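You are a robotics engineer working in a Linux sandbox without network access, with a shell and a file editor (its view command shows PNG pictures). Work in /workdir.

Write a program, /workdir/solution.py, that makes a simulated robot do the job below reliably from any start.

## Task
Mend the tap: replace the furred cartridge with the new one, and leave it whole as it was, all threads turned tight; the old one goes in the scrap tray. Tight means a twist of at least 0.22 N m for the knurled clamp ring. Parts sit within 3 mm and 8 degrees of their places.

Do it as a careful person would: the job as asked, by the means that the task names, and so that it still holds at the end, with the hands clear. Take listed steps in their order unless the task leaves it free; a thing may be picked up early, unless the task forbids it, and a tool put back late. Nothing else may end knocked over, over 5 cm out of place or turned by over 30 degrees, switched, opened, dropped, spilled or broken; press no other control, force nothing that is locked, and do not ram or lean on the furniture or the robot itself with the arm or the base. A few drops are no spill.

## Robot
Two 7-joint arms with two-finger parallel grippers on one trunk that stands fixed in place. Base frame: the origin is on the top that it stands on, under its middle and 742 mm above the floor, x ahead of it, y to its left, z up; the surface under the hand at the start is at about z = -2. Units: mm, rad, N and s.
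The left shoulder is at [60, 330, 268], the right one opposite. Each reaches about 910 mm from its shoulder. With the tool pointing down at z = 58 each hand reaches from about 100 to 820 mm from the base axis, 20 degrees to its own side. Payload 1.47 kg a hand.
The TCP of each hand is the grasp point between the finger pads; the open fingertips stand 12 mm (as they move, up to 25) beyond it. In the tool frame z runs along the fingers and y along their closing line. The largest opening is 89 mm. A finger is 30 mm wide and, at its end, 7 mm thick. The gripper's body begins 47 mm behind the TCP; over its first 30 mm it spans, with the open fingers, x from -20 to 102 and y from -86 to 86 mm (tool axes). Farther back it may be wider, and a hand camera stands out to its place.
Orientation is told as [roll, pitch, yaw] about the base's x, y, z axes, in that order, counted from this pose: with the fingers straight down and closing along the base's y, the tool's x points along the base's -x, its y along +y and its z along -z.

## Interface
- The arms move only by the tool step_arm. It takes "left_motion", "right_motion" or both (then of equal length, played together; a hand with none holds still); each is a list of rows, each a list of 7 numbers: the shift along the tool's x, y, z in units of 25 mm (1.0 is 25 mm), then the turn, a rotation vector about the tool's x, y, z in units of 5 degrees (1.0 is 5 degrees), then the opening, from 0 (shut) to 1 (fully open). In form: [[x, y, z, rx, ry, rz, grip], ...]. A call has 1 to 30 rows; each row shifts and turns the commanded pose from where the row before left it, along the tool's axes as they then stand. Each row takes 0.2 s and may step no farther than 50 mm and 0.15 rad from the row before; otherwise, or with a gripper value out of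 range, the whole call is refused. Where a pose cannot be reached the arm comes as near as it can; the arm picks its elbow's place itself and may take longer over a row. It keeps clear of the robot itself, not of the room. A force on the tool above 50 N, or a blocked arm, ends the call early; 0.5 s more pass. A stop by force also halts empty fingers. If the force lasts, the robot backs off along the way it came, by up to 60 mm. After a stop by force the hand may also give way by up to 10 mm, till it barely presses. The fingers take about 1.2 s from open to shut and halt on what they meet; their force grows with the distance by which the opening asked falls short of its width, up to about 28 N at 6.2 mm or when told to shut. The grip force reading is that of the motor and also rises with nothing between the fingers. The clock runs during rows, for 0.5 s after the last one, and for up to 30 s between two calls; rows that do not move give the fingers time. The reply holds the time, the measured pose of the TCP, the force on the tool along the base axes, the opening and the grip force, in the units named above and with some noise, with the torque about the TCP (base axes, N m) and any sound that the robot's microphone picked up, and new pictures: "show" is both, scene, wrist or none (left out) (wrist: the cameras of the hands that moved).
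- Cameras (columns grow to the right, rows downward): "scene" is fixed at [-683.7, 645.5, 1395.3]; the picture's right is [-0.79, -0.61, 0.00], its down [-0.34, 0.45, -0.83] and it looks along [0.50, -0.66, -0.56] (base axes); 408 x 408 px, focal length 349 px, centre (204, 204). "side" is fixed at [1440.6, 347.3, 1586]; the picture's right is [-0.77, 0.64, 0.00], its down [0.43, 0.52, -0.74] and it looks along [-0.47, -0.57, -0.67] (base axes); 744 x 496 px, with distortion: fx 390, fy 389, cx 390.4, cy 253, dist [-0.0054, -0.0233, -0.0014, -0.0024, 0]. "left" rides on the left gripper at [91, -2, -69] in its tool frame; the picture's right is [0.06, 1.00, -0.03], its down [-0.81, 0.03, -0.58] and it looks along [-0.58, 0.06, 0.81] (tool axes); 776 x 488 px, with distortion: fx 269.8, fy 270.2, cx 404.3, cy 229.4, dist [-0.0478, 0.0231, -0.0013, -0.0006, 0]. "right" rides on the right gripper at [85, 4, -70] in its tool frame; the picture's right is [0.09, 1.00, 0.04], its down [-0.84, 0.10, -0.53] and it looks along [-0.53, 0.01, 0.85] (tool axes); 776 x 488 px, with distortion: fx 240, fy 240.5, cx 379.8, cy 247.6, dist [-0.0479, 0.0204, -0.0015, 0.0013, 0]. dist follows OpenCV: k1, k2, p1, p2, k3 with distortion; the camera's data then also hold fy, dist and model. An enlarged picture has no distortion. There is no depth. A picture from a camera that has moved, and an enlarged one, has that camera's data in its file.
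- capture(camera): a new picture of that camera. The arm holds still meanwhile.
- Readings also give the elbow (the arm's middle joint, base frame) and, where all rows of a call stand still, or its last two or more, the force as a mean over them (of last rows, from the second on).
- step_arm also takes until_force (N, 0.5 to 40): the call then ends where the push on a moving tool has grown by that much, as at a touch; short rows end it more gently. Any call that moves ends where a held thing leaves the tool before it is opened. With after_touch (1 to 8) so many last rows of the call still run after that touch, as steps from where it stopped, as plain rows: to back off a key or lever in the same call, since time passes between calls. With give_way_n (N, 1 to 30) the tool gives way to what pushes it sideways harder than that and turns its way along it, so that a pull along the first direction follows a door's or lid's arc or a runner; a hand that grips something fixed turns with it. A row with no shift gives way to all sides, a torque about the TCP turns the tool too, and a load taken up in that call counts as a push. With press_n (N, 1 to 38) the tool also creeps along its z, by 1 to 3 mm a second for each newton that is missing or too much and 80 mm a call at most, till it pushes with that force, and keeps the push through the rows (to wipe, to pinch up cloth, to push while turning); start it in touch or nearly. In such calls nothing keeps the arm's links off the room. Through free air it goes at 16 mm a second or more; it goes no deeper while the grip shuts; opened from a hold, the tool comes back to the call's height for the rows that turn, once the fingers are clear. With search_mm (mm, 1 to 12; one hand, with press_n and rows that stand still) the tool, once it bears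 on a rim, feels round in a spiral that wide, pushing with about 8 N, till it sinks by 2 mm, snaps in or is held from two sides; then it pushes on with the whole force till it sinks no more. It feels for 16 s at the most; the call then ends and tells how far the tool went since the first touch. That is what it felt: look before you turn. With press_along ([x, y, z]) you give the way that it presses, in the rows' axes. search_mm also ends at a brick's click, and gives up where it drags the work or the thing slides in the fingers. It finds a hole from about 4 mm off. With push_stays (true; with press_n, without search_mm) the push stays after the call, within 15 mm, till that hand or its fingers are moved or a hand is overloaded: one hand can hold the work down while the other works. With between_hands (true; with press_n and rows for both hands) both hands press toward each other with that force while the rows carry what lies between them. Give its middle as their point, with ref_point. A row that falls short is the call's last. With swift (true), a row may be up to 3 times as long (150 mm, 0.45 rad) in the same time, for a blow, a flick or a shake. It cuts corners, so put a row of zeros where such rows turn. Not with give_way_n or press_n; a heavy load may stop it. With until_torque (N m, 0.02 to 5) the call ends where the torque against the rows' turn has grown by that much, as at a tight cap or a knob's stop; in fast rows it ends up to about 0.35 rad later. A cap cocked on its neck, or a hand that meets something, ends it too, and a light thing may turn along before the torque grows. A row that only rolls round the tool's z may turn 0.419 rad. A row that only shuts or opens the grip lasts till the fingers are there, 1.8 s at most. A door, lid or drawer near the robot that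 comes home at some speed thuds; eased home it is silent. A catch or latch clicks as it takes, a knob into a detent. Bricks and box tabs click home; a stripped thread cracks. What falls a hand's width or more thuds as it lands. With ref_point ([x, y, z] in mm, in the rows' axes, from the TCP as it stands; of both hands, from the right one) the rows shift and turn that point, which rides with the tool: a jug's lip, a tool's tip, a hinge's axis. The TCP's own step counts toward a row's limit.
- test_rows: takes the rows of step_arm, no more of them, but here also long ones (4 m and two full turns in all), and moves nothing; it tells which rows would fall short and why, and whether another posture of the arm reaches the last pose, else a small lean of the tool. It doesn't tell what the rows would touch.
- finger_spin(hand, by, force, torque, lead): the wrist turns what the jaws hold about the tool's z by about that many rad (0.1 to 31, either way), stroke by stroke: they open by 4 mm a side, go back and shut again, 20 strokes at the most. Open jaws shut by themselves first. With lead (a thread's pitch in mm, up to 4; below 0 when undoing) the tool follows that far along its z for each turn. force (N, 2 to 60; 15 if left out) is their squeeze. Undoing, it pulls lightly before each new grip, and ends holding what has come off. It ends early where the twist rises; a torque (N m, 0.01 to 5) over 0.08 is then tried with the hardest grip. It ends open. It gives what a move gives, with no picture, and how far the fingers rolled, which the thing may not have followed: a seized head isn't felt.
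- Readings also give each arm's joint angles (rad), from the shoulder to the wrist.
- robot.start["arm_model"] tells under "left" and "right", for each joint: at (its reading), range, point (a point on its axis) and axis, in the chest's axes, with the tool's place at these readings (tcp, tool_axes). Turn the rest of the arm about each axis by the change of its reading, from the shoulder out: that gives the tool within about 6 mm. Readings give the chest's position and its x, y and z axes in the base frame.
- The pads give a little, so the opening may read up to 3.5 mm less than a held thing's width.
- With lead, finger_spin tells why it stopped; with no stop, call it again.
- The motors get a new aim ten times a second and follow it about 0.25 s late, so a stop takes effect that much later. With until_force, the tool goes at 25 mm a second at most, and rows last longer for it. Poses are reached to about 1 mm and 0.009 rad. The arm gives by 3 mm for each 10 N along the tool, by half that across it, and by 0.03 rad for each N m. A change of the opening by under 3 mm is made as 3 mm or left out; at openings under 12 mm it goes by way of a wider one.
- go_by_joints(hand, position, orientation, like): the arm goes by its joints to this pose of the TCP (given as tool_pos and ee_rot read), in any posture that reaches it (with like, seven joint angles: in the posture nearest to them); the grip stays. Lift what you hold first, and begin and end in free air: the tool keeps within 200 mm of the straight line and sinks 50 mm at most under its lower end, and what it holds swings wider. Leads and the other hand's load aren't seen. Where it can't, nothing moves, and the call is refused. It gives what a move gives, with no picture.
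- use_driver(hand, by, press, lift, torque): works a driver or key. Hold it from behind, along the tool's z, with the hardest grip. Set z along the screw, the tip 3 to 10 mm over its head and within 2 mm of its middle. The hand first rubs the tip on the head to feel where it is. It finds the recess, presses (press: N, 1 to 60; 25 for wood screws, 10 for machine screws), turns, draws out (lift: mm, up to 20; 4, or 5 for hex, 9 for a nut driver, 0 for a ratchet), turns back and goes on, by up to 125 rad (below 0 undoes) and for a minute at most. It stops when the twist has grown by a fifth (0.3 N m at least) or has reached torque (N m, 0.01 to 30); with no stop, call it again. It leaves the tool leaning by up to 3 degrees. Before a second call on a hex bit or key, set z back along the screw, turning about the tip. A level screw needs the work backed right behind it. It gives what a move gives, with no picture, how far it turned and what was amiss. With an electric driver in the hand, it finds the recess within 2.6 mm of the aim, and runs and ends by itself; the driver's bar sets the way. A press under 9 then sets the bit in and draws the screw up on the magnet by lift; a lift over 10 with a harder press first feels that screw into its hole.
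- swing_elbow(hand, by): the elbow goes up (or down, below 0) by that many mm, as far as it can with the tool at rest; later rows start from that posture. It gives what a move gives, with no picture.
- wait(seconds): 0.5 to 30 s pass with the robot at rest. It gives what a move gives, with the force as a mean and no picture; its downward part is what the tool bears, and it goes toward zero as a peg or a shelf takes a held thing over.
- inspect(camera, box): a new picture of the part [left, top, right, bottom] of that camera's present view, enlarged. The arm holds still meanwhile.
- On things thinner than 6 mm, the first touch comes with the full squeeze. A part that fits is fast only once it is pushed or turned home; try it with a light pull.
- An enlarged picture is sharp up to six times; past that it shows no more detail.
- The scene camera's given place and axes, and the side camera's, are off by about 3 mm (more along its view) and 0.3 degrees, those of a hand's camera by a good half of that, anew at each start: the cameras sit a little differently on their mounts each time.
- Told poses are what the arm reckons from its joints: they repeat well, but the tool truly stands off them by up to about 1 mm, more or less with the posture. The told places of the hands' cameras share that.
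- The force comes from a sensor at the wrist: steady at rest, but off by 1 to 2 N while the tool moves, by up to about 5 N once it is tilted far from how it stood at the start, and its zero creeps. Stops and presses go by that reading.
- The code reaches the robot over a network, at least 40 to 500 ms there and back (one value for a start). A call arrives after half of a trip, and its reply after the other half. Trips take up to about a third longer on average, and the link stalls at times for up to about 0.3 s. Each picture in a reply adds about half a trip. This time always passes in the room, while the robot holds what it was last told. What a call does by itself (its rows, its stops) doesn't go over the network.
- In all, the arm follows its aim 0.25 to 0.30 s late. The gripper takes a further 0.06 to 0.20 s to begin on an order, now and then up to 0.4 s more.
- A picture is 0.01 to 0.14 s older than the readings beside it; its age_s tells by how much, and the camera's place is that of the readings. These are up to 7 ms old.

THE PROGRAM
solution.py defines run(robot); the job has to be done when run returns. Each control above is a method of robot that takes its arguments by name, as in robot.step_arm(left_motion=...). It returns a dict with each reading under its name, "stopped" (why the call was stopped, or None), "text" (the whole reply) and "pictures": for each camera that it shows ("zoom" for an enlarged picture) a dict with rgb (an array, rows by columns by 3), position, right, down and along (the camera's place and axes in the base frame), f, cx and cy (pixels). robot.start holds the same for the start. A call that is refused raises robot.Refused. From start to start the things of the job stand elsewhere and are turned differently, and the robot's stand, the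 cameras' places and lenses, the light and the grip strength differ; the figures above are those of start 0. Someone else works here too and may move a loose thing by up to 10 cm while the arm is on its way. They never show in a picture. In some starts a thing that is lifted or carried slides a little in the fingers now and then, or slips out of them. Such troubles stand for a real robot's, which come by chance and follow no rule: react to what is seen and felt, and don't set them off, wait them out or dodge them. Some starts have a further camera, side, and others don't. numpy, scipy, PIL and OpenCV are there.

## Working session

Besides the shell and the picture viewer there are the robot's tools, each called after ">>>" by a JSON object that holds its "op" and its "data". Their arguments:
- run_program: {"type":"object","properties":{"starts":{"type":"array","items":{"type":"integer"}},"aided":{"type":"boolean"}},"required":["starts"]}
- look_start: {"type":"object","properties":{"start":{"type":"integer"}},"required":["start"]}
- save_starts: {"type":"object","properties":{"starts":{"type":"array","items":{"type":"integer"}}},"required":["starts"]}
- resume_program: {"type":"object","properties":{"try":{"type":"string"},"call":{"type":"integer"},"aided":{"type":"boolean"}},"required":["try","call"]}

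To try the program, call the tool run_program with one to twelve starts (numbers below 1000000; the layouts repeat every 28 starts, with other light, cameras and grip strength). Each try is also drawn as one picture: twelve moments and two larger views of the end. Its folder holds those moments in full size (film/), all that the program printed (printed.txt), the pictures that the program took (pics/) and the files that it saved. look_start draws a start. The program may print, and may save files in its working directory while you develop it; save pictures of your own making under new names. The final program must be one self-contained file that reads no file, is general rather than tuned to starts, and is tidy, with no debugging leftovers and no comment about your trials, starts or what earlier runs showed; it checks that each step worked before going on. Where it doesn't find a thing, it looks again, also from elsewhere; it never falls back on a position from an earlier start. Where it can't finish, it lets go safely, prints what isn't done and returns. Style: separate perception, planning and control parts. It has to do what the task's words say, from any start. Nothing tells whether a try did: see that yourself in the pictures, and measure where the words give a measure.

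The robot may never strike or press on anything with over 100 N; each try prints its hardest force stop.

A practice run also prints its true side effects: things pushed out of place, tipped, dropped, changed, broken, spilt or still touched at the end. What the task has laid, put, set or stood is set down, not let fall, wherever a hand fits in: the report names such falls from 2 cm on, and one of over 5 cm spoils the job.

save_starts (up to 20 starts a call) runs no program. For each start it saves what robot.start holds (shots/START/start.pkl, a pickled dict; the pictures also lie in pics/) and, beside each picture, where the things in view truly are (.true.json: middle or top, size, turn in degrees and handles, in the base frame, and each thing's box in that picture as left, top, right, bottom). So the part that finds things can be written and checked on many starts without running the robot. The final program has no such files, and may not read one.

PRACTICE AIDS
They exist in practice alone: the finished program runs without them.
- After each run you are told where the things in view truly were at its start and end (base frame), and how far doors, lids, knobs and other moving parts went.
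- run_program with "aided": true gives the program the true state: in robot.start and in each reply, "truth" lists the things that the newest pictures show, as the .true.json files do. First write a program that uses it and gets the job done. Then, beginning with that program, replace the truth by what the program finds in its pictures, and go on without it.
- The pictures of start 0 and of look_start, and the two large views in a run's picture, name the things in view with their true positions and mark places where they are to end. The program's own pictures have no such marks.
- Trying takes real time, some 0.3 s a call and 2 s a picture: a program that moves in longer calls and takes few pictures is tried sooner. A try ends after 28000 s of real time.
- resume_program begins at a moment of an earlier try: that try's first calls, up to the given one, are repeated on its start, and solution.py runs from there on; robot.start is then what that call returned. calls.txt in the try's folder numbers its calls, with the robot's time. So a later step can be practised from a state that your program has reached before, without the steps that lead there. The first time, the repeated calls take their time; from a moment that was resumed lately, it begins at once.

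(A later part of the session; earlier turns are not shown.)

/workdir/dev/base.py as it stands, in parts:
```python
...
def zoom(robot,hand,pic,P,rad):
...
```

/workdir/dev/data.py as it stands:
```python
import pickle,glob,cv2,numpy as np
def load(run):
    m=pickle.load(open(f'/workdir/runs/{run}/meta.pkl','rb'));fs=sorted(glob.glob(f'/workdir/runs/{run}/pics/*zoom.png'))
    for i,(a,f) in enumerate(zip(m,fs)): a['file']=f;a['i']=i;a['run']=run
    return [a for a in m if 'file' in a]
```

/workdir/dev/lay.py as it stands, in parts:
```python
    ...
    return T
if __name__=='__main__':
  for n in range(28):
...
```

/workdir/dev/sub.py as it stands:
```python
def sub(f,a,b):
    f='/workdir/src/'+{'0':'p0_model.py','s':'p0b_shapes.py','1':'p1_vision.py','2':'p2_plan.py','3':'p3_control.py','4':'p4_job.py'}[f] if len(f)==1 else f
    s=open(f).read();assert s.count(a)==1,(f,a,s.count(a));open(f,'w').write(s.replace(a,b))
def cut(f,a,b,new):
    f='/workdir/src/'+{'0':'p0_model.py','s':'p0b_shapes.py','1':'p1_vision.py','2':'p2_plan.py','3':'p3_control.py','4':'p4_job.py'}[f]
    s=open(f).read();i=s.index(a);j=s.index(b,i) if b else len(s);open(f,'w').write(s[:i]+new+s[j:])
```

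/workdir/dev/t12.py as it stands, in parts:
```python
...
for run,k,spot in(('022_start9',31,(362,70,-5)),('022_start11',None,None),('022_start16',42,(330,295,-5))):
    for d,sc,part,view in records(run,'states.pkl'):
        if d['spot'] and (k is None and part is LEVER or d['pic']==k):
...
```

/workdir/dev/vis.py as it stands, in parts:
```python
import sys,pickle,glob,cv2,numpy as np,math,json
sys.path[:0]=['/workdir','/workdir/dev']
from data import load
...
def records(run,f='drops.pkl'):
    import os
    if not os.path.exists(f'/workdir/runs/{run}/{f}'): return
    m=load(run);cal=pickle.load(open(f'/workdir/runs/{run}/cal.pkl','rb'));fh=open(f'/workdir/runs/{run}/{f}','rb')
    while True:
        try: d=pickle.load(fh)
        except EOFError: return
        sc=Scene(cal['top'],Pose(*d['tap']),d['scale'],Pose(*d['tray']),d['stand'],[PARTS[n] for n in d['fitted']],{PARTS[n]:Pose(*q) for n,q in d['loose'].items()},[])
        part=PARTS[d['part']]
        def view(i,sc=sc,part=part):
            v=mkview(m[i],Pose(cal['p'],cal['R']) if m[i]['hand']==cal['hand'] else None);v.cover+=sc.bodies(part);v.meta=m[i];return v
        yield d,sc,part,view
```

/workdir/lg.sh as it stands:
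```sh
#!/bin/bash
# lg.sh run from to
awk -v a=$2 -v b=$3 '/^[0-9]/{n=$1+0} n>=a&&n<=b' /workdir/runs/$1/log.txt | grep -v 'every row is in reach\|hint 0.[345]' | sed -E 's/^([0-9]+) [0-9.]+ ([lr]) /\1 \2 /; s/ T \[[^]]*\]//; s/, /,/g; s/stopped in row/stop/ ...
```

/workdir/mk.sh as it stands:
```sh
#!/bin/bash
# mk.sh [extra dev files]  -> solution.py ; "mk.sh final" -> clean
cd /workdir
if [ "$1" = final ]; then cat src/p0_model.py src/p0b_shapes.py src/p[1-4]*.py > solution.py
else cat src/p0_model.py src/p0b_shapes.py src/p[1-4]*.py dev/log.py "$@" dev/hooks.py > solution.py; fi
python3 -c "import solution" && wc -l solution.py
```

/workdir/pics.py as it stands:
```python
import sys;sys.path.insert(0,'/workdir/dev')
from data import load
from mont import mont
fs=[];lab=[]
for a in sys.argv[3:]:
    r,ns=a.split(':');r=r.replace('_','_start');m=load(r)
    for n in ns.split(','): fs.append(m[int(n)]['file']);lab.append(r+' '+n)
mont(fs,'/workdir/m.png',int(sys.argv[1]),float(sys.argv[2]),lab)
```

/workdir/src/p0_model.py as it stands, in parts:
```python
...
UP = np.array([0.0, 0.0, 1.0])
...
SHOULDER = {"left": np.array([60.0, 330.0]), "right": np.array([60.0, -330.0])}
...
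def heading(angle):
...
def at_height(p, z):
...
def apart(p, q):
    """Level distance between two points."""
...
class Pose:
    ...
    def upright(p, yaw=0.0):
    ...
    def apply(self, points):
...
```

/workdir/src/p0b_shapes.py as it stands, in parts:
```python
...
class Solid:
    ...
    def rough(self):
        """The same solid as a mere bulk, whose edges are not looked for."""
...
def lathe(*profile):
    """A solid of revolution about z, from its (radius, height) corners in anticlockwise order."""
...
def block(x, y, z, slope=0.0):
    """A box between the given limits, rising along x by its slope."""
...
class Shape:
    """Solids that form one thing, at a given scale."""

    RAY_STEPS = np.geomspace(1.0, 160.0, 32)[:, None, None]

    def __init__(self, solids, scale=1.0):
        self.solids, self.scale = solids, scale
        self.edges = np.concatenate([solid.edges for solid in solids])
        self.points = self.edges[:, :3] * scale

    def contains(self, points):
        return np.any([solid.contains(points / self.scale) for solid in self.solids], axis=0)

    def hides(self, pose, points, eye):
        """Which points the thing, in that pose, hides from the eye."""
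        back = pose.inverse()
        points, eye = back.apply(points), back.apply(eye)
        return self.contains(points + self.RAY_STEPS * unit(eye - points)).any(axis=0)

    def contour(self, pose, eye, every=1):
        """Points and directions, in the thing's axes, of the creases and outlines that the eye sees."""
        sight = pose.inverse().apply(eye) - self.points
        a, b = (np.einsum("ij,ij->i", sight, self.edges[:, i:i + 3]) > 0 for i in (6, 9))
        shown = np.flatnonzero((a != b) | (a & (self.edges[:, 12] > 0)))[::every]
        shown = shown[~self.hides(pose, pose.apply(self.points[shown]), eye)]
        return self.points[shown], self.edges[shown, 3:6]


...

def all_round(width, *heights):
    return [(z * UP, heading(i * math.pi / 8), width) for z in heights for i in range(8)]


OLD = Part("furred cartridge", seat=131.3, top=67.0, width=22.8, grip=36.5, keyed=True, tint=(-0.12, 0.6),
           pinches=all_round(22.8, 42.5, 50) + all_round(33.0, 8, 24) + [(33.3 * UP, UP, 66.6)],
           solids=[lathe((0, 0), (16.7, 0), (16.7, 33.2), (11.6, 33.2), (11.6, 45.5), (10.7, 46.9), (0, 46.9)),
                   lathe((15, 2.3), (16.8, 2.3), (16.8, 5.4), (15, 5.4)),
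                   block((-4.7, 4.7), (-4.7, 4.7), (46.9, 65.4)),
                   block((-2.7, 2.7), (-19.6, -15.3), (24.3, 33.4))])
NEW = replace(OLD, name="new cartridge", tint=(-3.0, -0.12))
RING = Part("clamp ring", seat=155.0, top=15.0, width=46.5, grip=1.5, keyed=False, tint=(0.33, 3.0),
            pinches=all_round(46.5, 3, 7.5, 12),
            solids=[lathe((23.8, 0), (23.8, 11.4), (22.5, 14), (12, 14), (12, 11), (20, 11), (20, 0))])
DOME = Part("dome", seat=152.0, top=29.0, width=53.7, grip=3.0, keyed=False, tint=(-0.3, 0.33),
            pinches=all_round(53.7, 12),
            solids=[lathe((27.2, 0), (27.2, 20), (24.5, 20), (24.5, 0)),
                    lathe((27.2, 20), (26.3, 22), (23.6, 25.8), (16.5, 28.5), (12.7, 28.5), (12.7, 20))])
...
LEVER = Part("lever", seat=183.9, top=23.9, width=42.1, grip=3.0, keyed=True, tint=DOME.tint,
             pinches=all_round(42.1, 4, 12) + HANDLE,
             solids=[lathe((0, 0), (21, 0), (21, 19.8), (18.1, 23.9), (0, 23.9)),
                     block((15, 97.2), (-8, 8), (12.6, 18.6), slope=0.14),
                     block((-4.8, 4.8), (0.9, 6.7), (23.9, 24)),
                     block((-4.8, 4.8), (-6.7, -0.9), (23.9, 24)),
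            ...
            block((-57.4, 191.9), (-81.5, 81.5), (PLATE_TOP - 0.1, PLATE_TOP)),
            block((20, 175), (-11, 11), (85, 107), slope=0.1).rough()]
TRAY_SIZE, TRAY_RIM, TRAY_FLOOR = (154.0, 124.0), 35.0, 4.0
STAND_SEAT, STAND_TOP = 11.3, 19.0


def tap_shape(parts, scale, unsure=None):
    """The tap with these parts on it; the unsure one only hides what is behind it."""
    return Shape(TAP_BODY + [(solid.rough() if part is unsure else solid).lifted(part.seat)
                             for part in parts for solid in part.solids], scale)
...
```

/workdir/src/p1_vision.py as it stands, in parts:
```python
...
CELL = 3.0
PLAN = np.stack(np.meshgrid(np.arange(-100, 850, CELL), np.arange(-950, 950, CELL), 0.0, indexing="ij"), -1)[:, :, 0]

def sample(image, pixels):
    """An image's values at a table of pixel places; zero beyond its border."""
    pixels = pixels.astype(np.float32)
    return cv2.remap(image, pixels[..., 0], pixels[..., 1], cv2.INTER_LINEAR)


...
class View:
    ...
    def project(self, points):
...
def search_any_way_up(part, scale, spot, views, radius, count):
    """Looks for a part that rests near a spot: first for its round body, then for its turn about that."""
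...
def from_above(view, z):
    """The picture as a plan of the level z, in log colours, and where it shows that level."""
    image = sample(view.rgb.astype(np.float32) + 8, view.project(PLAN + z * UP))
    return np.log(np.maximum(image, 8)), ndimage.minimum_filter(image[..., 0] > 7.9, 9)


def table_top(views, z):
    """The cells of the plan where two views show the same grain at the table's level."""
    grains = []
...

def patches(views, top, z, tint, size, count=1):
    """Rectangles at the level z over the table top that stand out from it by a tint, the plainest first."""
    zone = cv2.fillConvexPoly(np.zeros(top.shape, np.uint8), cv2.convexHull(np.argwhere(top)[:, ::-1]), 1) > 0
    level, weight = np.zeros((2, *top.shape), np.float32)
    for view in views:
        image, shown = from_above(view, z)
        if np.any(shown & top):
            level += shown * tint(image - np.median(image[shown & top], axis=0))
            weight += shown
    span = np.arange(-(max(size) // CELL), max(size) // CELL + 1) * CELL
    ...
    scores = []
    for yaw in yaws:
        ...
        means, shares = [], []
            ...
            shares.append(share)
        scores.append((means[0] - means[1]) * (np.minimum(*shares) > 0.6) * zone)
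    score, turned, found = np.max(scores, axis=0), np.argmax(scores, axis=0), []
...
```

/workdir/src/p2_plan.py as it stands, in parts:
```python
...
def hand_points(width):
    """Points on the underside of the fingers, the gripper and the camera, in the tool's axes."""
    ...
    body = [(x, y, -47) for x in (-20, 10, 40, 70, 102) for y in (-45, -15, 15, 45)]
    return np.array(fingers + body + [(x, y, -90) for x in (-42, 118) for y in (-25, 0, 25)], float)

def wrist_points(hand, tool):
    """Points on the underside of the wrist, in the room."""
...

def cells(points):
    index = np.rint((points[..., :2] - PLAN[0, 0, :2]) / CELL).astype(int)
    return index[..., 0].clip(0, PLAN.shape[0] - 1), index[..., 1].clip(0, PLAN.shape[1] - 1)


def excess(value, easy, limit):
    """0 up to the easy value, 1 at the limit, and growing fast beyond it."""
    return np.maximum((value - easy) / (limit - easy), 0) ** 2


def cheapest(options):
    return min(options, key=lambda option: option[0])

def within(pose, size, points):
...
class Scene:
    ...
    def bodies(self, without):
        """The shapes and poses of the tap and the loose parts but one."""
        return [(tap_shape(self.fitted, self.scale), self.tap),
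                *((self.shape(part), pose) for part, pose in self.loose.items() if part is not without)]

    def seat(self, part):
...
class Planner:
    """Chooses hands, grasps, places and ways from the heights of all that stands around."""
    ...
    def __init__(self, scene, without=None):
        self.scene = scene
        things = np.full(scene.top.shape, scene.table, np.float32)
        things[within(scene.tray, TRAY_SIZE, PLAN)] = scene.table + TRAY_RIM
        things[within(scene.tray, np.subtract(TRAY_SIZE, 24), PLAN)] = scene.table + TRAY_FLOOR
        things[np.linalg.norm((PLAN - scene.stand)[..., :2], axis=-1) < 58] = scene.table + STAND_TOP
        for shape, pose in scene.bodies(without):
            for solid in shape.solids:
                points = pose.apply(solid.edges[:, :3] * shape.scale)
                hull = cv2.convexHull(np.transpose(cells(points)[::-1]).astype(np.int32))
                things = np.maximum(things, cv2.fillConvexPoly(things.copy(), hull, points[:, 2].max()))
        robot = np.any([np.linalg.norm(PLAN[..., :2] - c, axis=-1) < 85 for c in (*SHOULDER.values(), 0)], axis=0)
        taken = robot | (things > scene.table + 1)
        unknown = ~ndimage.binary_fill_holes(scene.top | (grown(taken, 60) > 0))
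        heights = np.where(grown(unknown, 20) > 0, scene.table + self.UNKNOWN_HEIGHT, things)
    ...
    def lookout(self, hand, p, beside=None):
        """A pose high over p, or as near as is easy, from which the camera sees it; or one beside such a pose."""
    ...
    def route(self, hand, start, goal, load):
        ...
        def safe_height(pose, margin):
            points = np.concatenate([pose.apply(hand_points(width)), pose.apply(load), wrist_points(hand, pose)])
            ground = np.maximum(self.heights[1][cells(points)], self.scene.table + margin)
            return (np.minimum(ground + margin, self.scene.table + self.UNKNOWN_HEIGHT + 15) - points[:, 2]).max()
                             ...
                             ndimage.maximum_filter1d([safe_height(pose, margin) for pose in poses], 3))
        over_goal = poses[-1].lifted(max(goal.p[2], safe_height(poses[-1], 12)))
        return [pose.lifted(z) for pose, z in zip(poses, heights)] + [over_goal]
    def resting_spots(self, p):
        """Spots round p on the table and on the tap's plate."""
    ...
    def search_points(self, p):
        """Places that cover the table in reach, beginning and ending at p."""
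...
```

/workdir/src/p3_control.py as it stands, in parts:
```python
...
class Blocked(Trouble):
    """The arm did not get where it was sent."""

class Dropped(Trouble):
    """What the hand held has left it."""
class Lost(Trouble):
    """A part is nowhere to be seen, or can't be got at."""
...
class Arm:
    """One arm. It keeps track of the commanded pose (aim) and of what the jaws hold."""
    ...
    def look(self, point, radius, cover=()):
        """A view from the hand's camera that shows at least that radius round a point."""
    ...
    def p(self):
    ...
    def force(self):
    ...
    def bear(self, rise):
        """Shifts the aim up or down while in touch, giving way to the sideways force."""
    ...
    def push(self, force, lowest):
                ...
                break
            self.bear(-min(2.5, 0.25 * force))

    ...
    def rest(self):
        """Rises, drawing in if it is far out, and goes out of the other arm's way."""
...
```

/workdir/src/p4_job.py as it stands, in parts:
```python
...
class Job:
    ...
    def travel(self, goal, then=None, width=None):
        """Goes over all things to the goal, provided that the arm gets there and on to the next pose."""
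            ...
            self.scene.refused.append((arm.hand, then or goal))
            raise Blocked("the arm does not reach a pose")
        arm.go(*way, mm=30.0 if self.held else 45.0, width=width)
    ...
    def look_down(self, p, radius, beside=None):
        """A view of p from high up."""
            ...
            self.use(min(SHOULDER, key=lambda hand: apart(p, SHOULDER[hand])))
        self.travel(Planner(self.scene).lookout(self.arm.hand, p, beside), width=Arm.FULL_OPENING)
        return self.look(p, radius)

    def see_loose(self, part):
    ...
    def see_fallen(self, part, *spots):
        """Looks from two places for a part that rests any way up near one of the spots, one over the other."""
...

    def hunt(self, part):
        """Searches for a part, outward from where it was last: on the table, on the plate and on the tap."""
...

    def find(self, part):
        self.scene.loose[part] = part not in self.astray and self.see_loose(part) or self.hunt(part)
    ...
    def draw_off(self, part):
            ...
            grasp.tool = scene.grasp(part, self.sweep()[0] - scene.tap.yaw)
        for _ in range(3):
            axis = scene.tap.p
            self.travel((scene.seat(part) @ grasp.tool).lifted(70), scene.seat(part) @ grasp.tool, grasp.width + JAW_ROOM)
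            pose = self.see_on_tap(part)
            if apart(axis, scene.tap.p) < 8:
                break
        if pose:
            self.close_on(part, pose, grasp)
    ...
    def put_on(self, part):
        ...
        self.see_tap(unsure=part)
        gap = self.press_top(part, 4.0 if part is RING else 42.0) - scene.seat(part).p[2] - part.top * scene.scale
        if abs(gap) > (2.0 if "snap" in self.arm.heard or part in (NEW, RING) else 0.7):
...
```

```bash
cd /workdir && python3 pics.py 3 0.66 025_12:14,29,42,51,62,77 025_2:90,93,107
```

```text
(no output)
```

View /workdir/m.png

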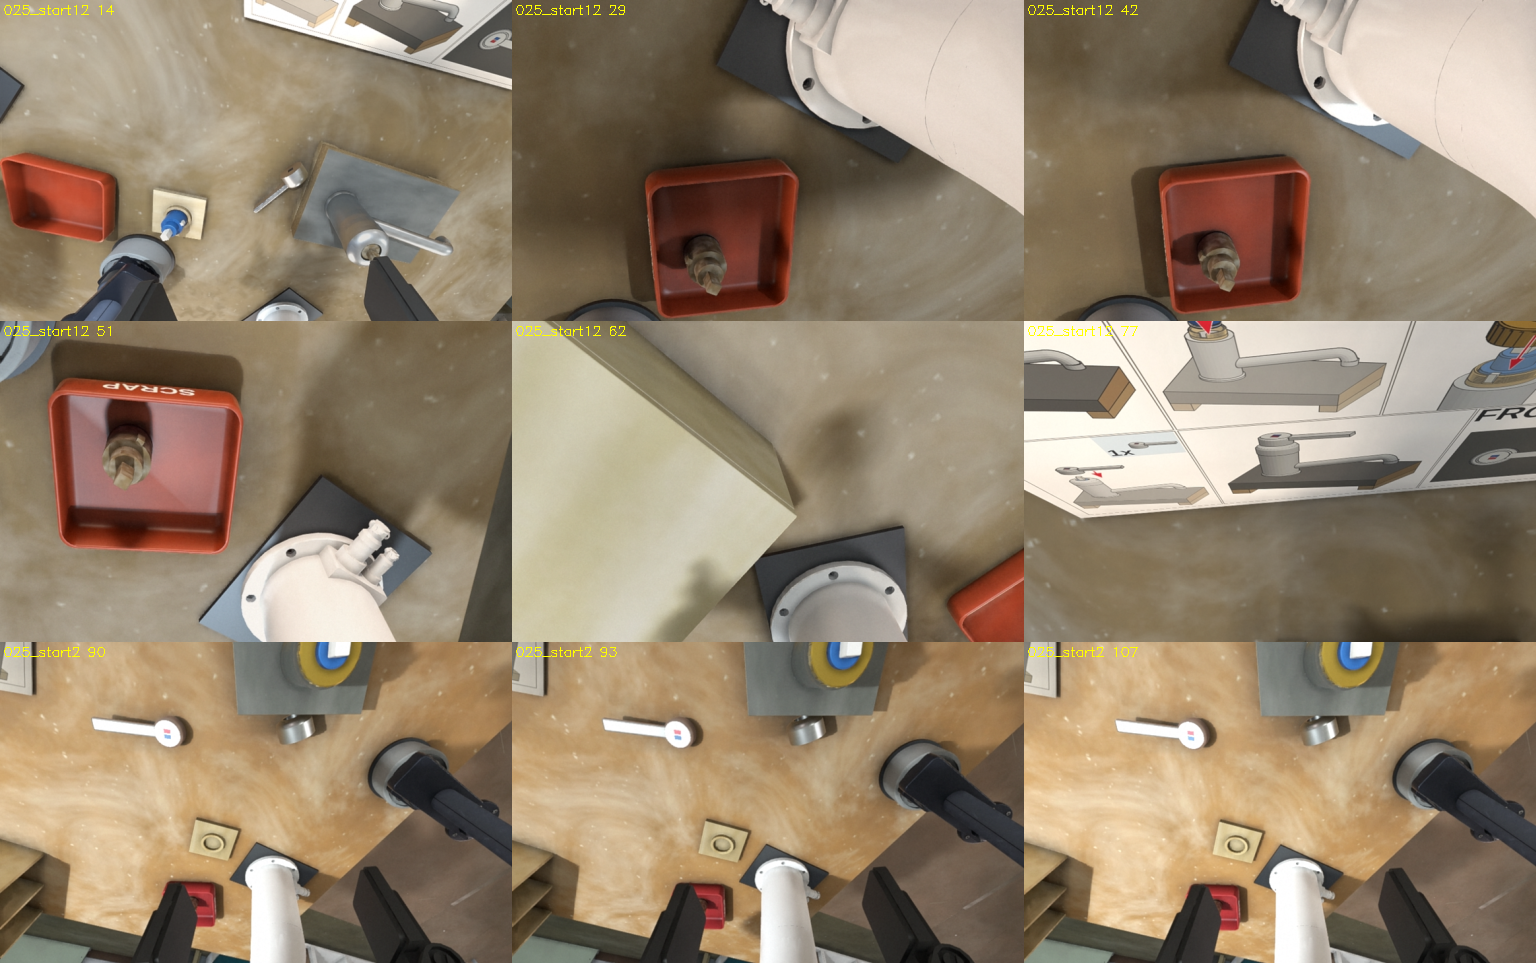

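```bash
cd /workdir && ls runs/025_start12/pics | grep -c zoom.png; ls runs/025_start12/pics | grep png | sed -n '1,8p;18,30p' | tr '\n' ' '; ls runs/025_start12/pics | tail -3; python3 -c "
import pickle,glob
for r in sorted(glob.glob('runs/02[1235]*')):
    m=pickle.load(open(r+'/meta.pkl','rb'));n=len(glob.glob(r+'/pics/*zoom.png'))
    if n!=len(m): print(r,len(m),n,[a['n'] for a in m[:4]],m[-1]['n'])
"; cat dev/t9.py dev/dropdata.py
```

```text
231
000_left.png 000_right.png 000_scene.png 000_side.png 008_zoom.png 010_zoom.png 013_zoom.png 017_zoom.png 064_zoom.png 092_zoom.png 096_zoom.png 099_zoom.png 1001_zoom.png 1004_zoom.png 1009_zoom.png 1012_zoom.png 1015_zoom.png 1018_zoom.png 1022_zoom.png 1025_zoom.png 1034_zoom.png 995_zoom.png
998_zoom.json
998_zoom.png
from vis import *
import time,os
ims=[];lab=[]
for run in sorted(r for r in os.listdir('runs') if r[:3] in sys.argv[1:]):
    for d,sc,part,view in records(run):
        vs=[view(d['pic']+1),view(d['pic']+2)];t=d['truth'];spot=d['spot']
        if part is LEVER: spot=spot-39*heading(math.radians(t['yaw']))
        t0=time.time();f=search_any_way_up(part,sc.scale,spot+(5,-5,1),vs,30,8)
        c={LEVER:(39.3,0,16.95),DOME:(0,0,14.5),RING:(0,0,7.5)}.get(part,(0,-1.35,33.65))
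        e=(f.pose.apply(np.array(c)*sc.scale)-t['centre']).round(1)
        print(run,part.name,'%.2f'%f.score,e,'tilt %.0f/%d'%(math.degrees(f.pose.tilt),t['tilt']),'%.1fs'%(time.time()-t0),[bool(is_blue(v,f.pose)) for v in vs] if part in(OLD,NEW) else '')
        im=draw(vs[0],[(sc.shape(part),f.pose)]);ims.append(im[94:394,238:538]);lab.append(run[9:]+' %.2f'%f.score)
mont(ims,'m.png',6,0.75,lab)

def dev_run(robot):
    import pickle
    rng=np.random.default_rng(int(abs(robot.start['left_tool_pos'][0]*10+robot.start['pictures']['left']['f']*1000)))
    job=Job(robot);job.attempt(job.survey);job.attempt(job.measure_tap);sc=job.scene
    for part in (LEVER,DOME,RING,OLD,NEW):
        try:
            if part is NEW: job.pick(NEW,Planner(sc,NEW).grasps(NEW,job.see_loose(NEW) or sc.loose[NEW],SHOULDER)[0]) if sc.loose.update({NEW:job.see_loose(NEW) or sc.loose[NEW]}) is None else 0
            else: job.draw_off(part)
            arm=job.arm;pl=Planner(sc)
            place=pl.parking_place(part,job.hold,arm.hand,arm.p,job.fitter)
            goal=(place@job.hold.inverse()).lifted(35) if part is not NEW else (sc.seat(NEW)@job.hold.inverse()).lifted(70)
            if part is NEW and arm.hand!=job.fitter: goal=(place@job.hold.inverse()).lifted(150)
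            way=pl.route(arm.hand,arm.pose,goal,job.hold.apply(sc.shape(part).points[::10]))
            mode='flip' if part not in(OLD,NEW) and rng.random()<0.5 else 'real'
            if mode=='real':
                arm.aim=arm.pose;rows=arm.rows_through(way,30.0);k=int(rng.integers(0,max(1,len(rows)-5)))
                rows=rows[:k]+[r[:6]+[0.9] for r in rows[k:k+6]]
                arm.held_width=None;arm.opening=0.9;arm.send(rows)
            else:
                job.travel(goal.lifted(150));o=outward(arm.hand,goal.p)
                arm.go(Pose(goal.p+130*UP,turn(rng.uniform(1.5,1.9)*heading(o-math.pi/2))@tool_axes(o)))
                arm.set_jaws(89)
            job.held=None;arm.wait(2)
        except Trouble as e:
            mode='trouble';print(part.name,e);job.let_go()
        arm=job.arm;sc.loose.pop(part,None)
        centre=at_height(arm.p,sc.table);robot.tag='wide';n=len(robot.meta);job.look_down(centre,220)
        nm={LEVER:'tap lever',DOME:'tap dome',RING:'knurled clamp ring',OLD:'furred cartridge',NEW:'new cartridge'}[part]
        t=robot.seen.get(nm)
        for cam in ('scene','side'):
            if not t and cam in robot.start['pictures']:
                robot.take(robot.r.capture(camera=cam));t=robot.seen.get(nm)
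        if not t: print(part.name,mode,'unseen');continue
        spot=at_height(t['centre'],max(t['foot_top_z'][0],sc.table))
        print(part.name,mode,'tilt',t['tilt'],'z',round(spot[2]-sc.table),'d',round(apart(spot,centre)))
        views=[];robot.tag='close'
        try:
            for _ in range(2): views.append(job.look_down(spot+15*UP,115 if part is LEVER else 75,views))
        except Trouble as e: print(e);continue
        pickle.dump(dict(part=part.name,pic=n,centre=centre,spot=spot,truth=t,tap=(sc.tap.p,sc.tap.R),scale=sc.scale,tray=(sc.tray.p,sc.tray.R),stand=sc.stand,fitted=[p.name for p in sc.fitted],loose={p.name:(q.p,q.R) for p,q in sc.loose.items()}),open('drops.pkl','ab'))
        if spot[2]>120: print('on tap');return
        sc.loose[part]=Pose.upright(spot-(39*heading(math.radians(t['yaw'])) if part is LEVER else 0),math.radians(t['yaw']))
```

```bash
cd /workdir && sed -i "s|pics/\*zoom.png'))|pics/*zoom.png'),key=lambda f:int(f.split('/')[-1].split('_')[0]))|" dev/data.py && cat > /tmp/e.py <<'E'
import sys;sys.path.insert(0,'/workdir/dev')
from sub import *
sub('s','block((20, 175), (-11, 11), (85, 107), slope=0.1).rough()]','block((20, 175), (-11, 11), (75, 102), slope=0.22).rough()]')
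sub('s','np.geomspace(1.0, 160.0, 32)','np.geomspace(1.0, 300.0, 35)')
sub('s','''STAND_SEAT, STAND_TOP = 11.3, 19.0
''','''STAND_SEAT, STAND_TOP = 11.3, 19.0
TRAY = Shape([block((-80, 80), (-65, 65), (-TRAY_FLOOR, TRAY_RIM - TRAY_FLOOR))])
STAND = Shape([lathe((0, 0), (58, 0), (58, STAND_TOP), (0, STAND_TOP))])
ARM_FOOT = Shape([lathe((0, 0), (72, 0), (72, 260), (0, 260)), block((-85, 85), (-85, 85), (0, 6))])
TRUNK = Shape([lathe((0, 0), (60, 0), (60, 50), (45, 260), (0, 260))])
''')
sub('1','''    """The picture as a plan of the level z, in log colours, and where it shows that level."""
    image = sample(view.rgb.astype(np.float32) + 8, view.project(PLAN + z * UP))
    return np.log(np.maximum(image, 8)), ndimage.minimum_filter(image[..., 0] > 7.9, 9)
''','''    """The picture as a plan of the level z, in log colours, and where it shows that level."""
    image, eye = sample(view.rgb.astype(np.float32) + 8, view.project(PLAN + z * UP)), view.camera.p
    shown = ndimage.minimum_filter(image[..., 0] > 7.9, 7)
    for rays in (points - eye for shape, pose in view.cover for points in shape.pieces(pose)):
        shown &= ~footprint(eye + rays * (z - eye[2]) / np.minimum(rays[:, 2:], -10))
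    return np.log(np.maximum(image, 8)), ndimage.minimum_filter(shown, 3)
''')
sub('1','''def sample(image''','''def cells(points):
    index = np.rint((points[..., :2] - PLAN[0, 0, :2]) / CELL).astype(int)
    return index[..., 0].clip(0, PLAN.shape[0] - 1), index[..., 1].clip(0, PLAN.shape[1] - 1)


def footprint(points):
    """The cells of the plan that lie between the points."""
    hull = cv2.convexHull(np.rint((points[:, 1::-1] - PLAN[0, 0, 1::-1]) / CELL).astype(np.int32))
    return cv2.fillConvexPoly(np.zeros(PLAN.shape[:2], np.uint8), hull, 1) > 0


def sample(image''')
cut('2','def cells(points)','def excess(','')
sub('1','''    zone = cv2.fillConvexPoly(np.zeros(top.shape, np.uint8), cv2.convexHull(np.argwhere(top)[:, ::-1]), 1) > 0
''','''    zone = footprint(PLAN[top])
''')
sub('1','np.minimum(*shares) > 0.6','np.minimum(*shares) > 0.5')
sub('s','''    def hides(self''','''    def pieces(self, pose):
        """The points of each solid, in the room."""
        return [pose.apply(solid.edges[:, :3] * self.scale) for solid in self.solids]

    def hides(self''')
sub('1','''def patches(''','''def oddness(image):
    return np.clip(np.linalg.norm(image - image.mean(axis=-1, keepdims=True), axis=-1), 0.08, 0.3)


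def patches(''')
sub('2','''        """The shapes and poses of the tap and the loose parts but one."""
        return [(tap_shape(self.fitted, self.scale), self.tap),
                *((self.shape(part), pose) for part, pose in self.loose.items() if part is not without)]
''','''        """The shapes and poses of the tap, the robot's feet and the loose parts but one."""
        return [(tap_shape(self.fitted, self.scale), self.tap), (TRUNK, Pose.upright(self.table * UP)),
                *((ARM_FOOT, Pose.upright(at_height(p, self.table))) for p in SHOULDER.values()),
                *((self.shape(part), pose) for part, pose in self.loose.items() if part is not without)]

    def holders(self):
        return [(TRAY, self.tray), (STAND, Pose.upright(at_height(self.stand, self.table)))]
''')
cut('2','        things = np.full(scene.top.shape','        unknown = ','''        things = np.full(scene.top.shape, scene.table, np.float32)
        for shape, pose in scene.holders() + scene.bodies(without):
            for points in shape.pieces(pose):
                under = footprint(points)
                things[under] = np.maximum(things[under], points[:, 2].max())
            if shape is TRAY:
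                things[within(pose, np.subtract(TRAY_SIZE, 24), PLAN)] = pose.p[2]
        taken = things > scene.table + 1
''')
E
python3 /tmp/e.py; cat > dev/t16.py <<'E'
from vis import *
import time,os
NM={LEVER:'tap lever',DOME:'tap dome',RING:'knurled clamp ring',OLD:'furred cartridge',NEW:'new cartridge'}
def cases():
  for run in sorted(r for r in os.listdir('/workdir/runs') if r[:3] in ('021','022','023','025')):
    done=[]
    for f in('drops.pkl','states.pkl'):
      for d,sc,part,view in records(run,f):
        if f=='states.pkl' and len(d['spot']): continue
        try: v=view(d['pic'])
        except IndexError: continue
        t=v.meta['truth'].get(NM[part])
        if not t or any(p is part and apart(t['centre'],q)<5 for p,q in done): continue
        done.append((part,t['centre']))
        yield run,d,sc,part,v,t
if __name__=='__main__':
  for run,d,sc,part,v,t in cases():
    v.cover+=sc.holders();pl=Planner(sc,part)
    ps=[s for s in patches([v],sc.top,sc.table+12,oddness,(36,36),8) if pl.border[cells(s.pose.p)]>0]
    print(run[:3],run[9:],d['pic'],part.name[:5],'t%d z%d'%(t['tilt'],t['foot_top_z'][0]-sc.table),' '.join(('[%.0f:%d]'%(100*s.score,apart(s.pose.p,t['centre'])) if apart(s.pose.p,t['centre'])<60 else '%.0f'%(100*s.score)) for s in ps[:5]))
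E
cd dev; python3 t16.py
```

```text
021 10 14 lever t175 z-9 [12:46] [7:38] 6 4 3
021 11 14 lever t175 z-10 [15:47] [8:43] 6 6 6
021 11 18 dome t180 z0 [10:21] 6 4 4 4
021 11 22 clamp t180 z0 [11:12] 6 5 5 4
021 11 26 furre t90 z57 5 5 5 4 4
021 11 33 new c t90 z0 [16:8] 7 5 5 5
021 16 14 lever t175 z49 [16:52] 9 8 3 3
021 16 18 dome t180 z0 [10:13] 3 3 3 3
021 16 23 clamp t0 z0 [13:0] 3 3 3 3
021 16 27 furre t90 z-4 7 6 6 4 4
021 16 34 new c t90 z-4 [15:14] 3 3 [2:33] 2
021 5 14 lever t0 z60 [14:11] 8 7 6 6
021 9 14 lever t175 z-11 [17:37] 9 8 [8:38] 3
021 9 18 dome t0 z0 [11:7] 8 5 4 4
021 9 22 clamp t0 z0 [10:2] 4 4 3 3
021 9 26 furre t90 z-5 11 9 6 5 5
021 9 33 new c t0 z0 [19:1] 5 3 2 2
022 0 37 clamp t0 z0 [13:0] 8 8 5 4
022 10 17 dome t180 z0 [13:18] 4 4 4 4
022 10 38 clamp t0 z0 [13:2] 8 5 3 3
022 10 43 clamp t0 z0 [13:1] 7 6 5 4
022 10 49 clamp t0 z0 [12:0] 7 7 6 4
022 10 73 lever t90 z-12 [13:41] 6 5 3 3
022 11 14 lever t18 z-26 [9:53] 9 6 [6:26] 6
022 11 24 furre t90 z-7 7 6 4 4 4
022 11 32 furre t0 z0 7 5 4 4 3
022 11 44 new c t0 z0 [20:1] 6 5 5 4
022 16 14 lever t90 z-13 [15:31] 9 5 [5:37] 3
022 16 41 new c t90 z-8 [18:10] 4 3 3 3
022 3 23 furre t31 z144 13 11 7 6 5
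022 9 17 dome t0 z0 [10:6] 8 5 5 4
022 9 30 furre t90 z-7 6 4 4 4 3
023 19 53 lever t18 z-25 [18:36] [8:40] 8 6 4
023 23 45 dome t0 z1 [13:6] 8 5 3 3
023 25 51 lever t175 z-10 [19:35] 7 [6:30] 6 5
025 10 17 dome t0 z0 [13:6] 4 4 4 4
025 10 37 new c t0 z0 [19:3] 7 5 3 3
025 10 42 new c t90 z-6 [18:16] 4 4 4 4
025 10 48 new c t90 z-8 [18:18] 7 5 3 3
025 10 64 clamp t0 z0 15 [15:5] 5 3 3
025 10 81 dome t0 z0 [14:3] 2 2 2 2
025 12 14 lever t90 z-11 [7:31] 6 6 3 3
025 12 93 new c t90 z-2 11 11 [10:22] 7 7
025 12 99 new c t90 z-5 [20:13] 8 5 4 4
025 12 115 clamp t180 z0 12 [12:1] 8 7 4
025 12 130 dome t0 z0 [11:3] 7 6 5 4
025 16 14 lever t18 z-26 [19:33] [10:39] 8 6 3
025 16 31 new c t0 z0 [19:7] 8 8 4 4
025 16 50 dome t180 z0 [9:15] 7 6 4 4
025 16 55 dome t0 z0 9 7 7 6 6
025 2 30 furre t8 z147 9 9 9 9 8
025 2 57 clamp t0 z0 15 [11:5] 9 7 7
025 2 69 clamp t0 z0 12 12 [11:1] 8 8
025 2 90 dome t90 z-10 [19:8] 16 9 8 8
025 25 63 lever t175 z-10 [17:44] [9:40] 8 6 6
025 25 73 lever t0 z0 [16:38] [8:44] 5 5 2
025 27 17 dome t180 z0 9 [9:9] 9 5 4
025 27 32 new c t90 z-2 [19:12] 12 5 5 5
025 27 38 new c t90 z-3 [19:15] 4 4 4 4
025 27 74 lever t0 z0 [17:35] 12 11 [9:46] 4
025 27 79 lever t90 z-11 [13:26] 8 5 4 [4:40]
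025 27 85 lever t175 z-9 [12:36] [10:34] 9 8 5
025 3 23 furre t21 z147 13 7 6 5 3
025 4 25 furre t0 z0 8 8 6 6 6
025 4 59 clamp t0 z60 6 5 5 4 4
025 4 72 dome t0 z60 6 5 5 4 4
025 8 14 lever t175 z-10 [16:44] 7 7 [6:25] 5
025 8 24 furre t90 z-7 8 6 6 5 5
025 8 31 furre t0 z0 5 4 3 3 3
025 8 36 furre t0 z0 4 2 2 2 1
025 8 58 clamp t0 z0 [10:10] 6 2 2 2
025 9 23 furre t90 z-1 6 5 4 4 3
025 9 30 furre t90 z-1 5 4 4 4 3
025 9 38 furre t90 z0 6 5 4 4 4
025 9 61 new c t0 z0 [20:2] 4 3 3 3
025 9 73 clamp t90 z-6 [12:19] 9 8 4 4
```

```bash
cd /workdir && ./lg.sh 025_start2 536 542 170 | grep -v '^#'; for r in 025_start25 025_start27; do grep -A4 '> hand_over dome' runs/$r/log.txt | cut -c1-130; done; cat > /tmp/e.py <<'E'
import sys;sys.path.insert(0,'/workdir/dev')
from sub import *
sub('s','(75, 102), slope=0.22','(75, 108), slope=0.22')
sub('2','[(x, y, -90) for x in (-42, 118) for y in (-25, 0, 25)]','[(x, y, -77) for x in (-44, 118) for y in (-25, 0, 25)]')
sub('2','safe_height(poses[-1], 12)','safe_height(poses[-1], 30)')
sub('2','''            points = np.concatenate([pose.apply(hand_points(width)), pose.apply(load), wrist_points(hand, pose)])
''','''            own = np.concatenate([pose.apply(hand_points(width)), wrist_points(hand, pose)])
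            points = np.concatenate([own - 20 * math.sin(pose.tilt) * UP, pose.apply(load)])
''')
sub('s','''def all_round(width, *heights):
    return [(z * UP, heading(i * math.pi / 8), width) for z in heights for i in range(8)]
''','''def all_round(width, *heights):
    return [(z * UP, heading(i * math.pi / 8), width) for z in heights for i in range(8)]


def by_faces(width, radius):
    return [(radius * heading(i * math.pi / 4) + width / 2 * UP, UP, width) for i in range(8)]
''')
sub('s','all_round(46.5, 3, 7.5, 12)','all_round(46.5, -2, 3, 7.5, 12, 17) + by_faces(14.5, 16)')
sub('s','all_round(53.7, 12)','all_round(53.7, 4, 12, 20) + by_faces(28.0, 8)')
sub('3','''class Dropped(''','''class Unreachable(Blocked):
    """The arm would not get to a pose, so it was not sent."""


class Dropped(''')
sub('3','self.bear(-min(2.5, 0.25 * force))','self.bear(-min(2.5, 0.25 * force) if self.force[2] < 28 else -1.2)')
sub('4','4.0 if part is RING else 42.0','4.0 if part is RING else 39.0')
sub('4','raise Blocked("the arm does not reach a pose")','raise Unreachable("the arm does not reach a pose")')
sub('4','''        self.travel(Planner(self.scene).lookout(self.arm.hand, p, beside), width=Arm.FULL_OPENING)
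        return self.look(p, radius)
''','''        for _ in range(3):
            with contextlib.suppress(Unreachable):
                self.travel(Planner(self.scene).lookout(self.arm.hand, p, beside), width=Arm.FULL_OPENING)
                return self.look(p, radius)
            self.arm.rest()
        raise Unreachable("the hand can't look at a place")
''')
cut('4','    def hunt(self','    def find(self','''    def hints(self, part, centre):
        """Spots round a centre where a wide view shows something like the part, the likeliest first."""
        scene, planner = self.scene, Planner(self.scene, part)
        view = self.look_down(at_height(centre, scene.table), 220)
        view.cover += scene.bodies(part)
        hints = []
        for spot in planner.resting_spots(centre):
            found = search_any_way_up(part, scene.scale, spot, [view], 45, 2)
            hints.append((found.score, at_height(found.pose.apply(part.top / 3 * UP), spot[2])))
        view.cover += scene.holders()
        for found in patches([view], scene.top, scene.table + 12, oddness, (36, 36), 4):
            hints.append((0.35 + 2.5 * found.score, at_height(found.pose.p, scene.table)))
        hints.sort(key=lambda hint: -hint[0])
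        return [spot for score, spot in hints if score > 0.45 and planner.border[cells(spot)] > 0][:8]

    def hunt(self, part):
        """Searches for a part, outward from where it was last: on the table, on the plate and on the tap."""
        scene, checked = self.scene, []
        levels = (0, STAND_SEAT * scene.scale) if part is NEW else (0,)
        for centre in Planner(scene, part).search_points(scene.loose[part].p):
            piles = []
            with contextlib.suppress(Unreachable):
                piles = [[spot + z * UP for z in levels] for spot in self.hints(part, centre)]
            piles.insert(1, [scene.seat(part).p + z * UP for z in (20, 8, 32)])
            for spots in piles:
                if all(np.linalg.norm(spots[0] - other) > 20 for other in checked):
                    checked.append(spots[0])
                    with contextlib.suppress(Unreachable):
                        if pose := self.see_fallen(part, *spots):
                            return pose
        raise Lost(f"the {part.name} was not found")

''')
E
python3 /tmp/e.py; ./mk.sh; cat > dev/t17.py <<'E'
from t16 import *
k=int(sys.argv[1])
for i,(run,d,sc,part,v,t) in enumerate(cases()):
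    if i%2!=k or t['foot_top_z'][0]>120: continue
    t0=time.time();pl=Planner(sc,part);centre=d.get('centre') if 'centre' in d else sc.loose[part].p
    hints=[]
    for spot in pl.resting_spots(centre):
        f=search_any_way_up(part,sc.scale,spot,[v],45,2);hints.append((f.score,at_height(f.pose.apply(part.top/3*UP),spot[2]),'e'))
    v.cover+=sc.holders()
    for f in patches([v],sc.top,sc.table+12,oddness,(36,36),4): hints.append((0.35+2.5*f.score,at_height(f.pose.p,sc.table),'c'))
    hints.sort(key=lambda h:-h[0]);hs=[h for h in hints if h[0]>0.45 and pl.border[cells(h[1])]>0][:8]
    good=lambda h:abs(apart(h[1],t['centre'])-39*(part is LEVER))<25
    print(run[:3],run[9:],d['pic'],part.name[:5],'t%d'%t['tilt'],' '.join(('[%s%.0f]' if good(h) else '%s%.0f')%(h[2],100*h[0]) for h in (hs[:3] if hs and good(hs[0]) else hs)),'' if any(map(good,hs)) else 'MISS d%d'%apart(centre,t['centre']),'%ds'%(time.time()-t0),flush=True)
E
cd dev; export OMP_NUM_THREADS=1 OPENBLAS_NUM_THREADS=1; (timeout 570 python3 t17.py 0 > /tmp/a0 &  timeout 570 python3 t17.py 1 > /tmp/a1; wait); cat /tmp/a0 /tmp/a1 | sort
```

```text
536 l 3 [162.2,160.5,81.4] [0.3,-11.5,119.0] F [0.5,-0.5,0.0] w 74.9 0.0 el 468  
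537 l 13 [162.1,160.4,27.8] [0.3,-11.2,119.0] F [0.4,-0.7,0.1] w 74.9 0.1 el 500 {'until_force': 7} 
538 l 3 [162.0,160.4,27.9] [0.3,-11.2,119.0] F [0.3,-0.6,0.2] w 53.4 27.4 el 500  
539 l 3 [162.0,160.4,27.9] [0.3,-11.2,119.0] F [0.4,-0.5,0.2] w 53.4 26.7 el 500  
540 l 6 [161.9,160.3,47.5] [0.3,-11.1,119.0] F [0.4,-0.7,-0.6] w 53.4 27.1 el 487  
542 l 30 [231.4,92.8,161.1] [0.1,-0.1,108.3] F [0.3,-0.3,0.0] w 20.7 1.5 el 462   | heard: thud | stop 11 (left hand): the held thing left the tool
# > hand_over dome
429 test every row is in reach
430 849.8 l 30 [369.4, 4.6, 331.0] [57.3, 64.1, 150.3] F [0.7, -0.4, -1.2] T [-0.16, 0.01, -0.09] w 52.0 25.8 el 557  
431 851.3 l 4 [369.2, 4.6, 381.4] [90.0, 67.7, -179.8] F [0.3, -0.3, -1.7] T [-0.26, -0.01, -0.05] w 52.0 25.8 el 558  
432 PIC 51 left see_held dome rt 915
# > hand_over dome
465 test every row is in reach
466 810.4 l 23 [370.1, 5.4, 383.2] [90.6, 67.5, -179.6] F [1.5, 0.5, -1.3] T [-0.2, 0.0, -0.21] w 53.2 26.2 el 558  
467 PIC 61 left see_held dome rt 955
# < see_held dome 0.67 err [-0.0, -0.2, 0.5] yaw 0.0 t 89.6/90 hold [ -1.2   0.7 -20.7]
1862 solution.py
021 10 14 lever t175 [e77] [e77] e69  13s
021 11 14 lever t175 [e88] [e88] [e88]  15s
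021 11 18 dome t180 [e73] [e73] e65  15s
021 11 22 clamp t180 [e70] [e70] [e70]  13s
021 11 26 furre t90 [e63] c48 c47  22s
021 11 33 new c t90 [c76] [e67] c53  12s
021 16 14 lever t175 [e79] [c76] e62  12s
021 16 18 dome t180 [e82] e64 [c61]  18s
021 16 23 clamp t0 [e80] [e80] [e79]  12s
021 16 27 furre t90 [e62] e52 c52  16s
021 16 34 new c t90 [c73] [e71]  14s
021 5 14 lever t0 [e70] c69 e65  16s
021 9 14 lever t175 [c79] [e74] e64  16s
021 9 18 dome t0 e70 e68 e68 [e62] [c62] e58 e56 c55  17s
021 9 22 clamp t0 [e83] [e83] [c61]  14s
021 9 26 furre t90 c62 c58 [e57] c49 c47  17s
021 9 33 new c t0 [c81] [e67] [e67]  13s
022 0 37 clamp t0 [e86] [e86] [c67]  15s
022 10 17 dome t180 [e69] [c68] e62  19s
022 10 38 clamp t0 [e83] [e76] [c68]  15s
022 10 43 clamp t0 [e83] [e81] [c67]  14s
022 10 49 clamp t0 [e85] [e85] [e85]  15s
022 10 73 lever t90 [c67] e66 e63  18s
022 11 14 lever t18 [e67] e66 e65  14s
022 11 24 furre t90 [e62] c52 c49  20s
022 11 32 furre t0 [e55] [e54] e53  19s
022 11 44 new c t0 [c85] [e62] [e59]  11s
022 16 14 lever t90 [c73] e62 e59  13s
022 16 41 new c t90 [c80] [e56]  12s
022 9 17 dome t0 e71 e70 e69 e69 [e68] [e67] [c61] e60  17s
022 9 30 furre t90 c51 e49 c46 c46 MISS d37 22s
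023 19 53 lever t18 [c80] [e80] e70  13s
023 23 45 dome t0 [e74] [c68] e66  17s
023 25 51 lever t175 [e94] [e94] [c82]  14s
025 10 17 dome t0 [c66] e60 e58  18s
025 10 37 new c t0 [c83] [e65] [e65]  13s
025 10 42 new c t90 [c79] [e70] c46  11s
025 10 48 new c t90 [c81] [e71] [e70]  13s
025 10 64 clamp t0 [e82] c72 [c72]  16s
025 10 81 dome t0 [c70] e70 e67  20s
025 12 115 clamp t180 [e71] c65 [c65]  14s
025 12 130 dome t0 e77 e67 e66 e65 [c63] e62 [e62] e62  17s
025 12 14 lever t90 e56 e56 [e52] [c51] c50 c50 e50 e48  14s
025 12 93 new c t90 [e77] c63 c62  11s
025 12 99 new c t90 [c84] [e67] [e67]  11s
025 16 14 lever t18 [c82] [e68] e61  13s
025 16 31 new c t0 [c83] [e67] c56  12s
025 16 50 dome t180 [e78] [e78] e62  19s
025 16 55 dome t0 e67 e67 c58 c54 c52 c51 MISS d192 17s
025 2 57 clamp t0 [e86] c73 e67  11s
025 2 69 clamp t0 [e89] [e88] c65  11s
025 2 90 dome t90 [c82] c75 e66  16s
025 25 63 lever t175 [c76] e71 e69  17s
025 25 73 lever t0 [c74] [e66] [e66]  14s
025 27 17 dome t180 [e77] [e77] e70  20s
025 27 32 new c t90 [c81] c66 [e64]  11s
025 27 38 new c t90 [c82] [e75]  12s
025 27 74 lever t0 [e80] [e80] [e80]  16s
025 27 79 lever t90 [e71] [c67] e66  14s
025 27 85 lever t175 [e81] [e80] [e80]  16s
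025 4 25 furre t0 c56 c55 c51 c49 e49 e49 MISS d1 24s
025 4 59 clamp t0 [e77] [e77] e72  15s
025 4 72 dome t0 e67 [e64] e60 e59 e59 e59 c50 e48  22s
025 8 14 lever t175 [e79] [e77] [c75]  14s
025 8 24 furre t90 [e56] c54 c51  22s
025 8 31 furre t0 [e57] [e54] [e54]  19s
025 8 36 furre t0 [e56]  23s
025 8 58 clamp t0 [e68] e64 [e63]  15s
025 9 30 furre t90 c46 c46 MISS d34 24s
025 9 61 new c t0 [c85] [e59]  12s
```

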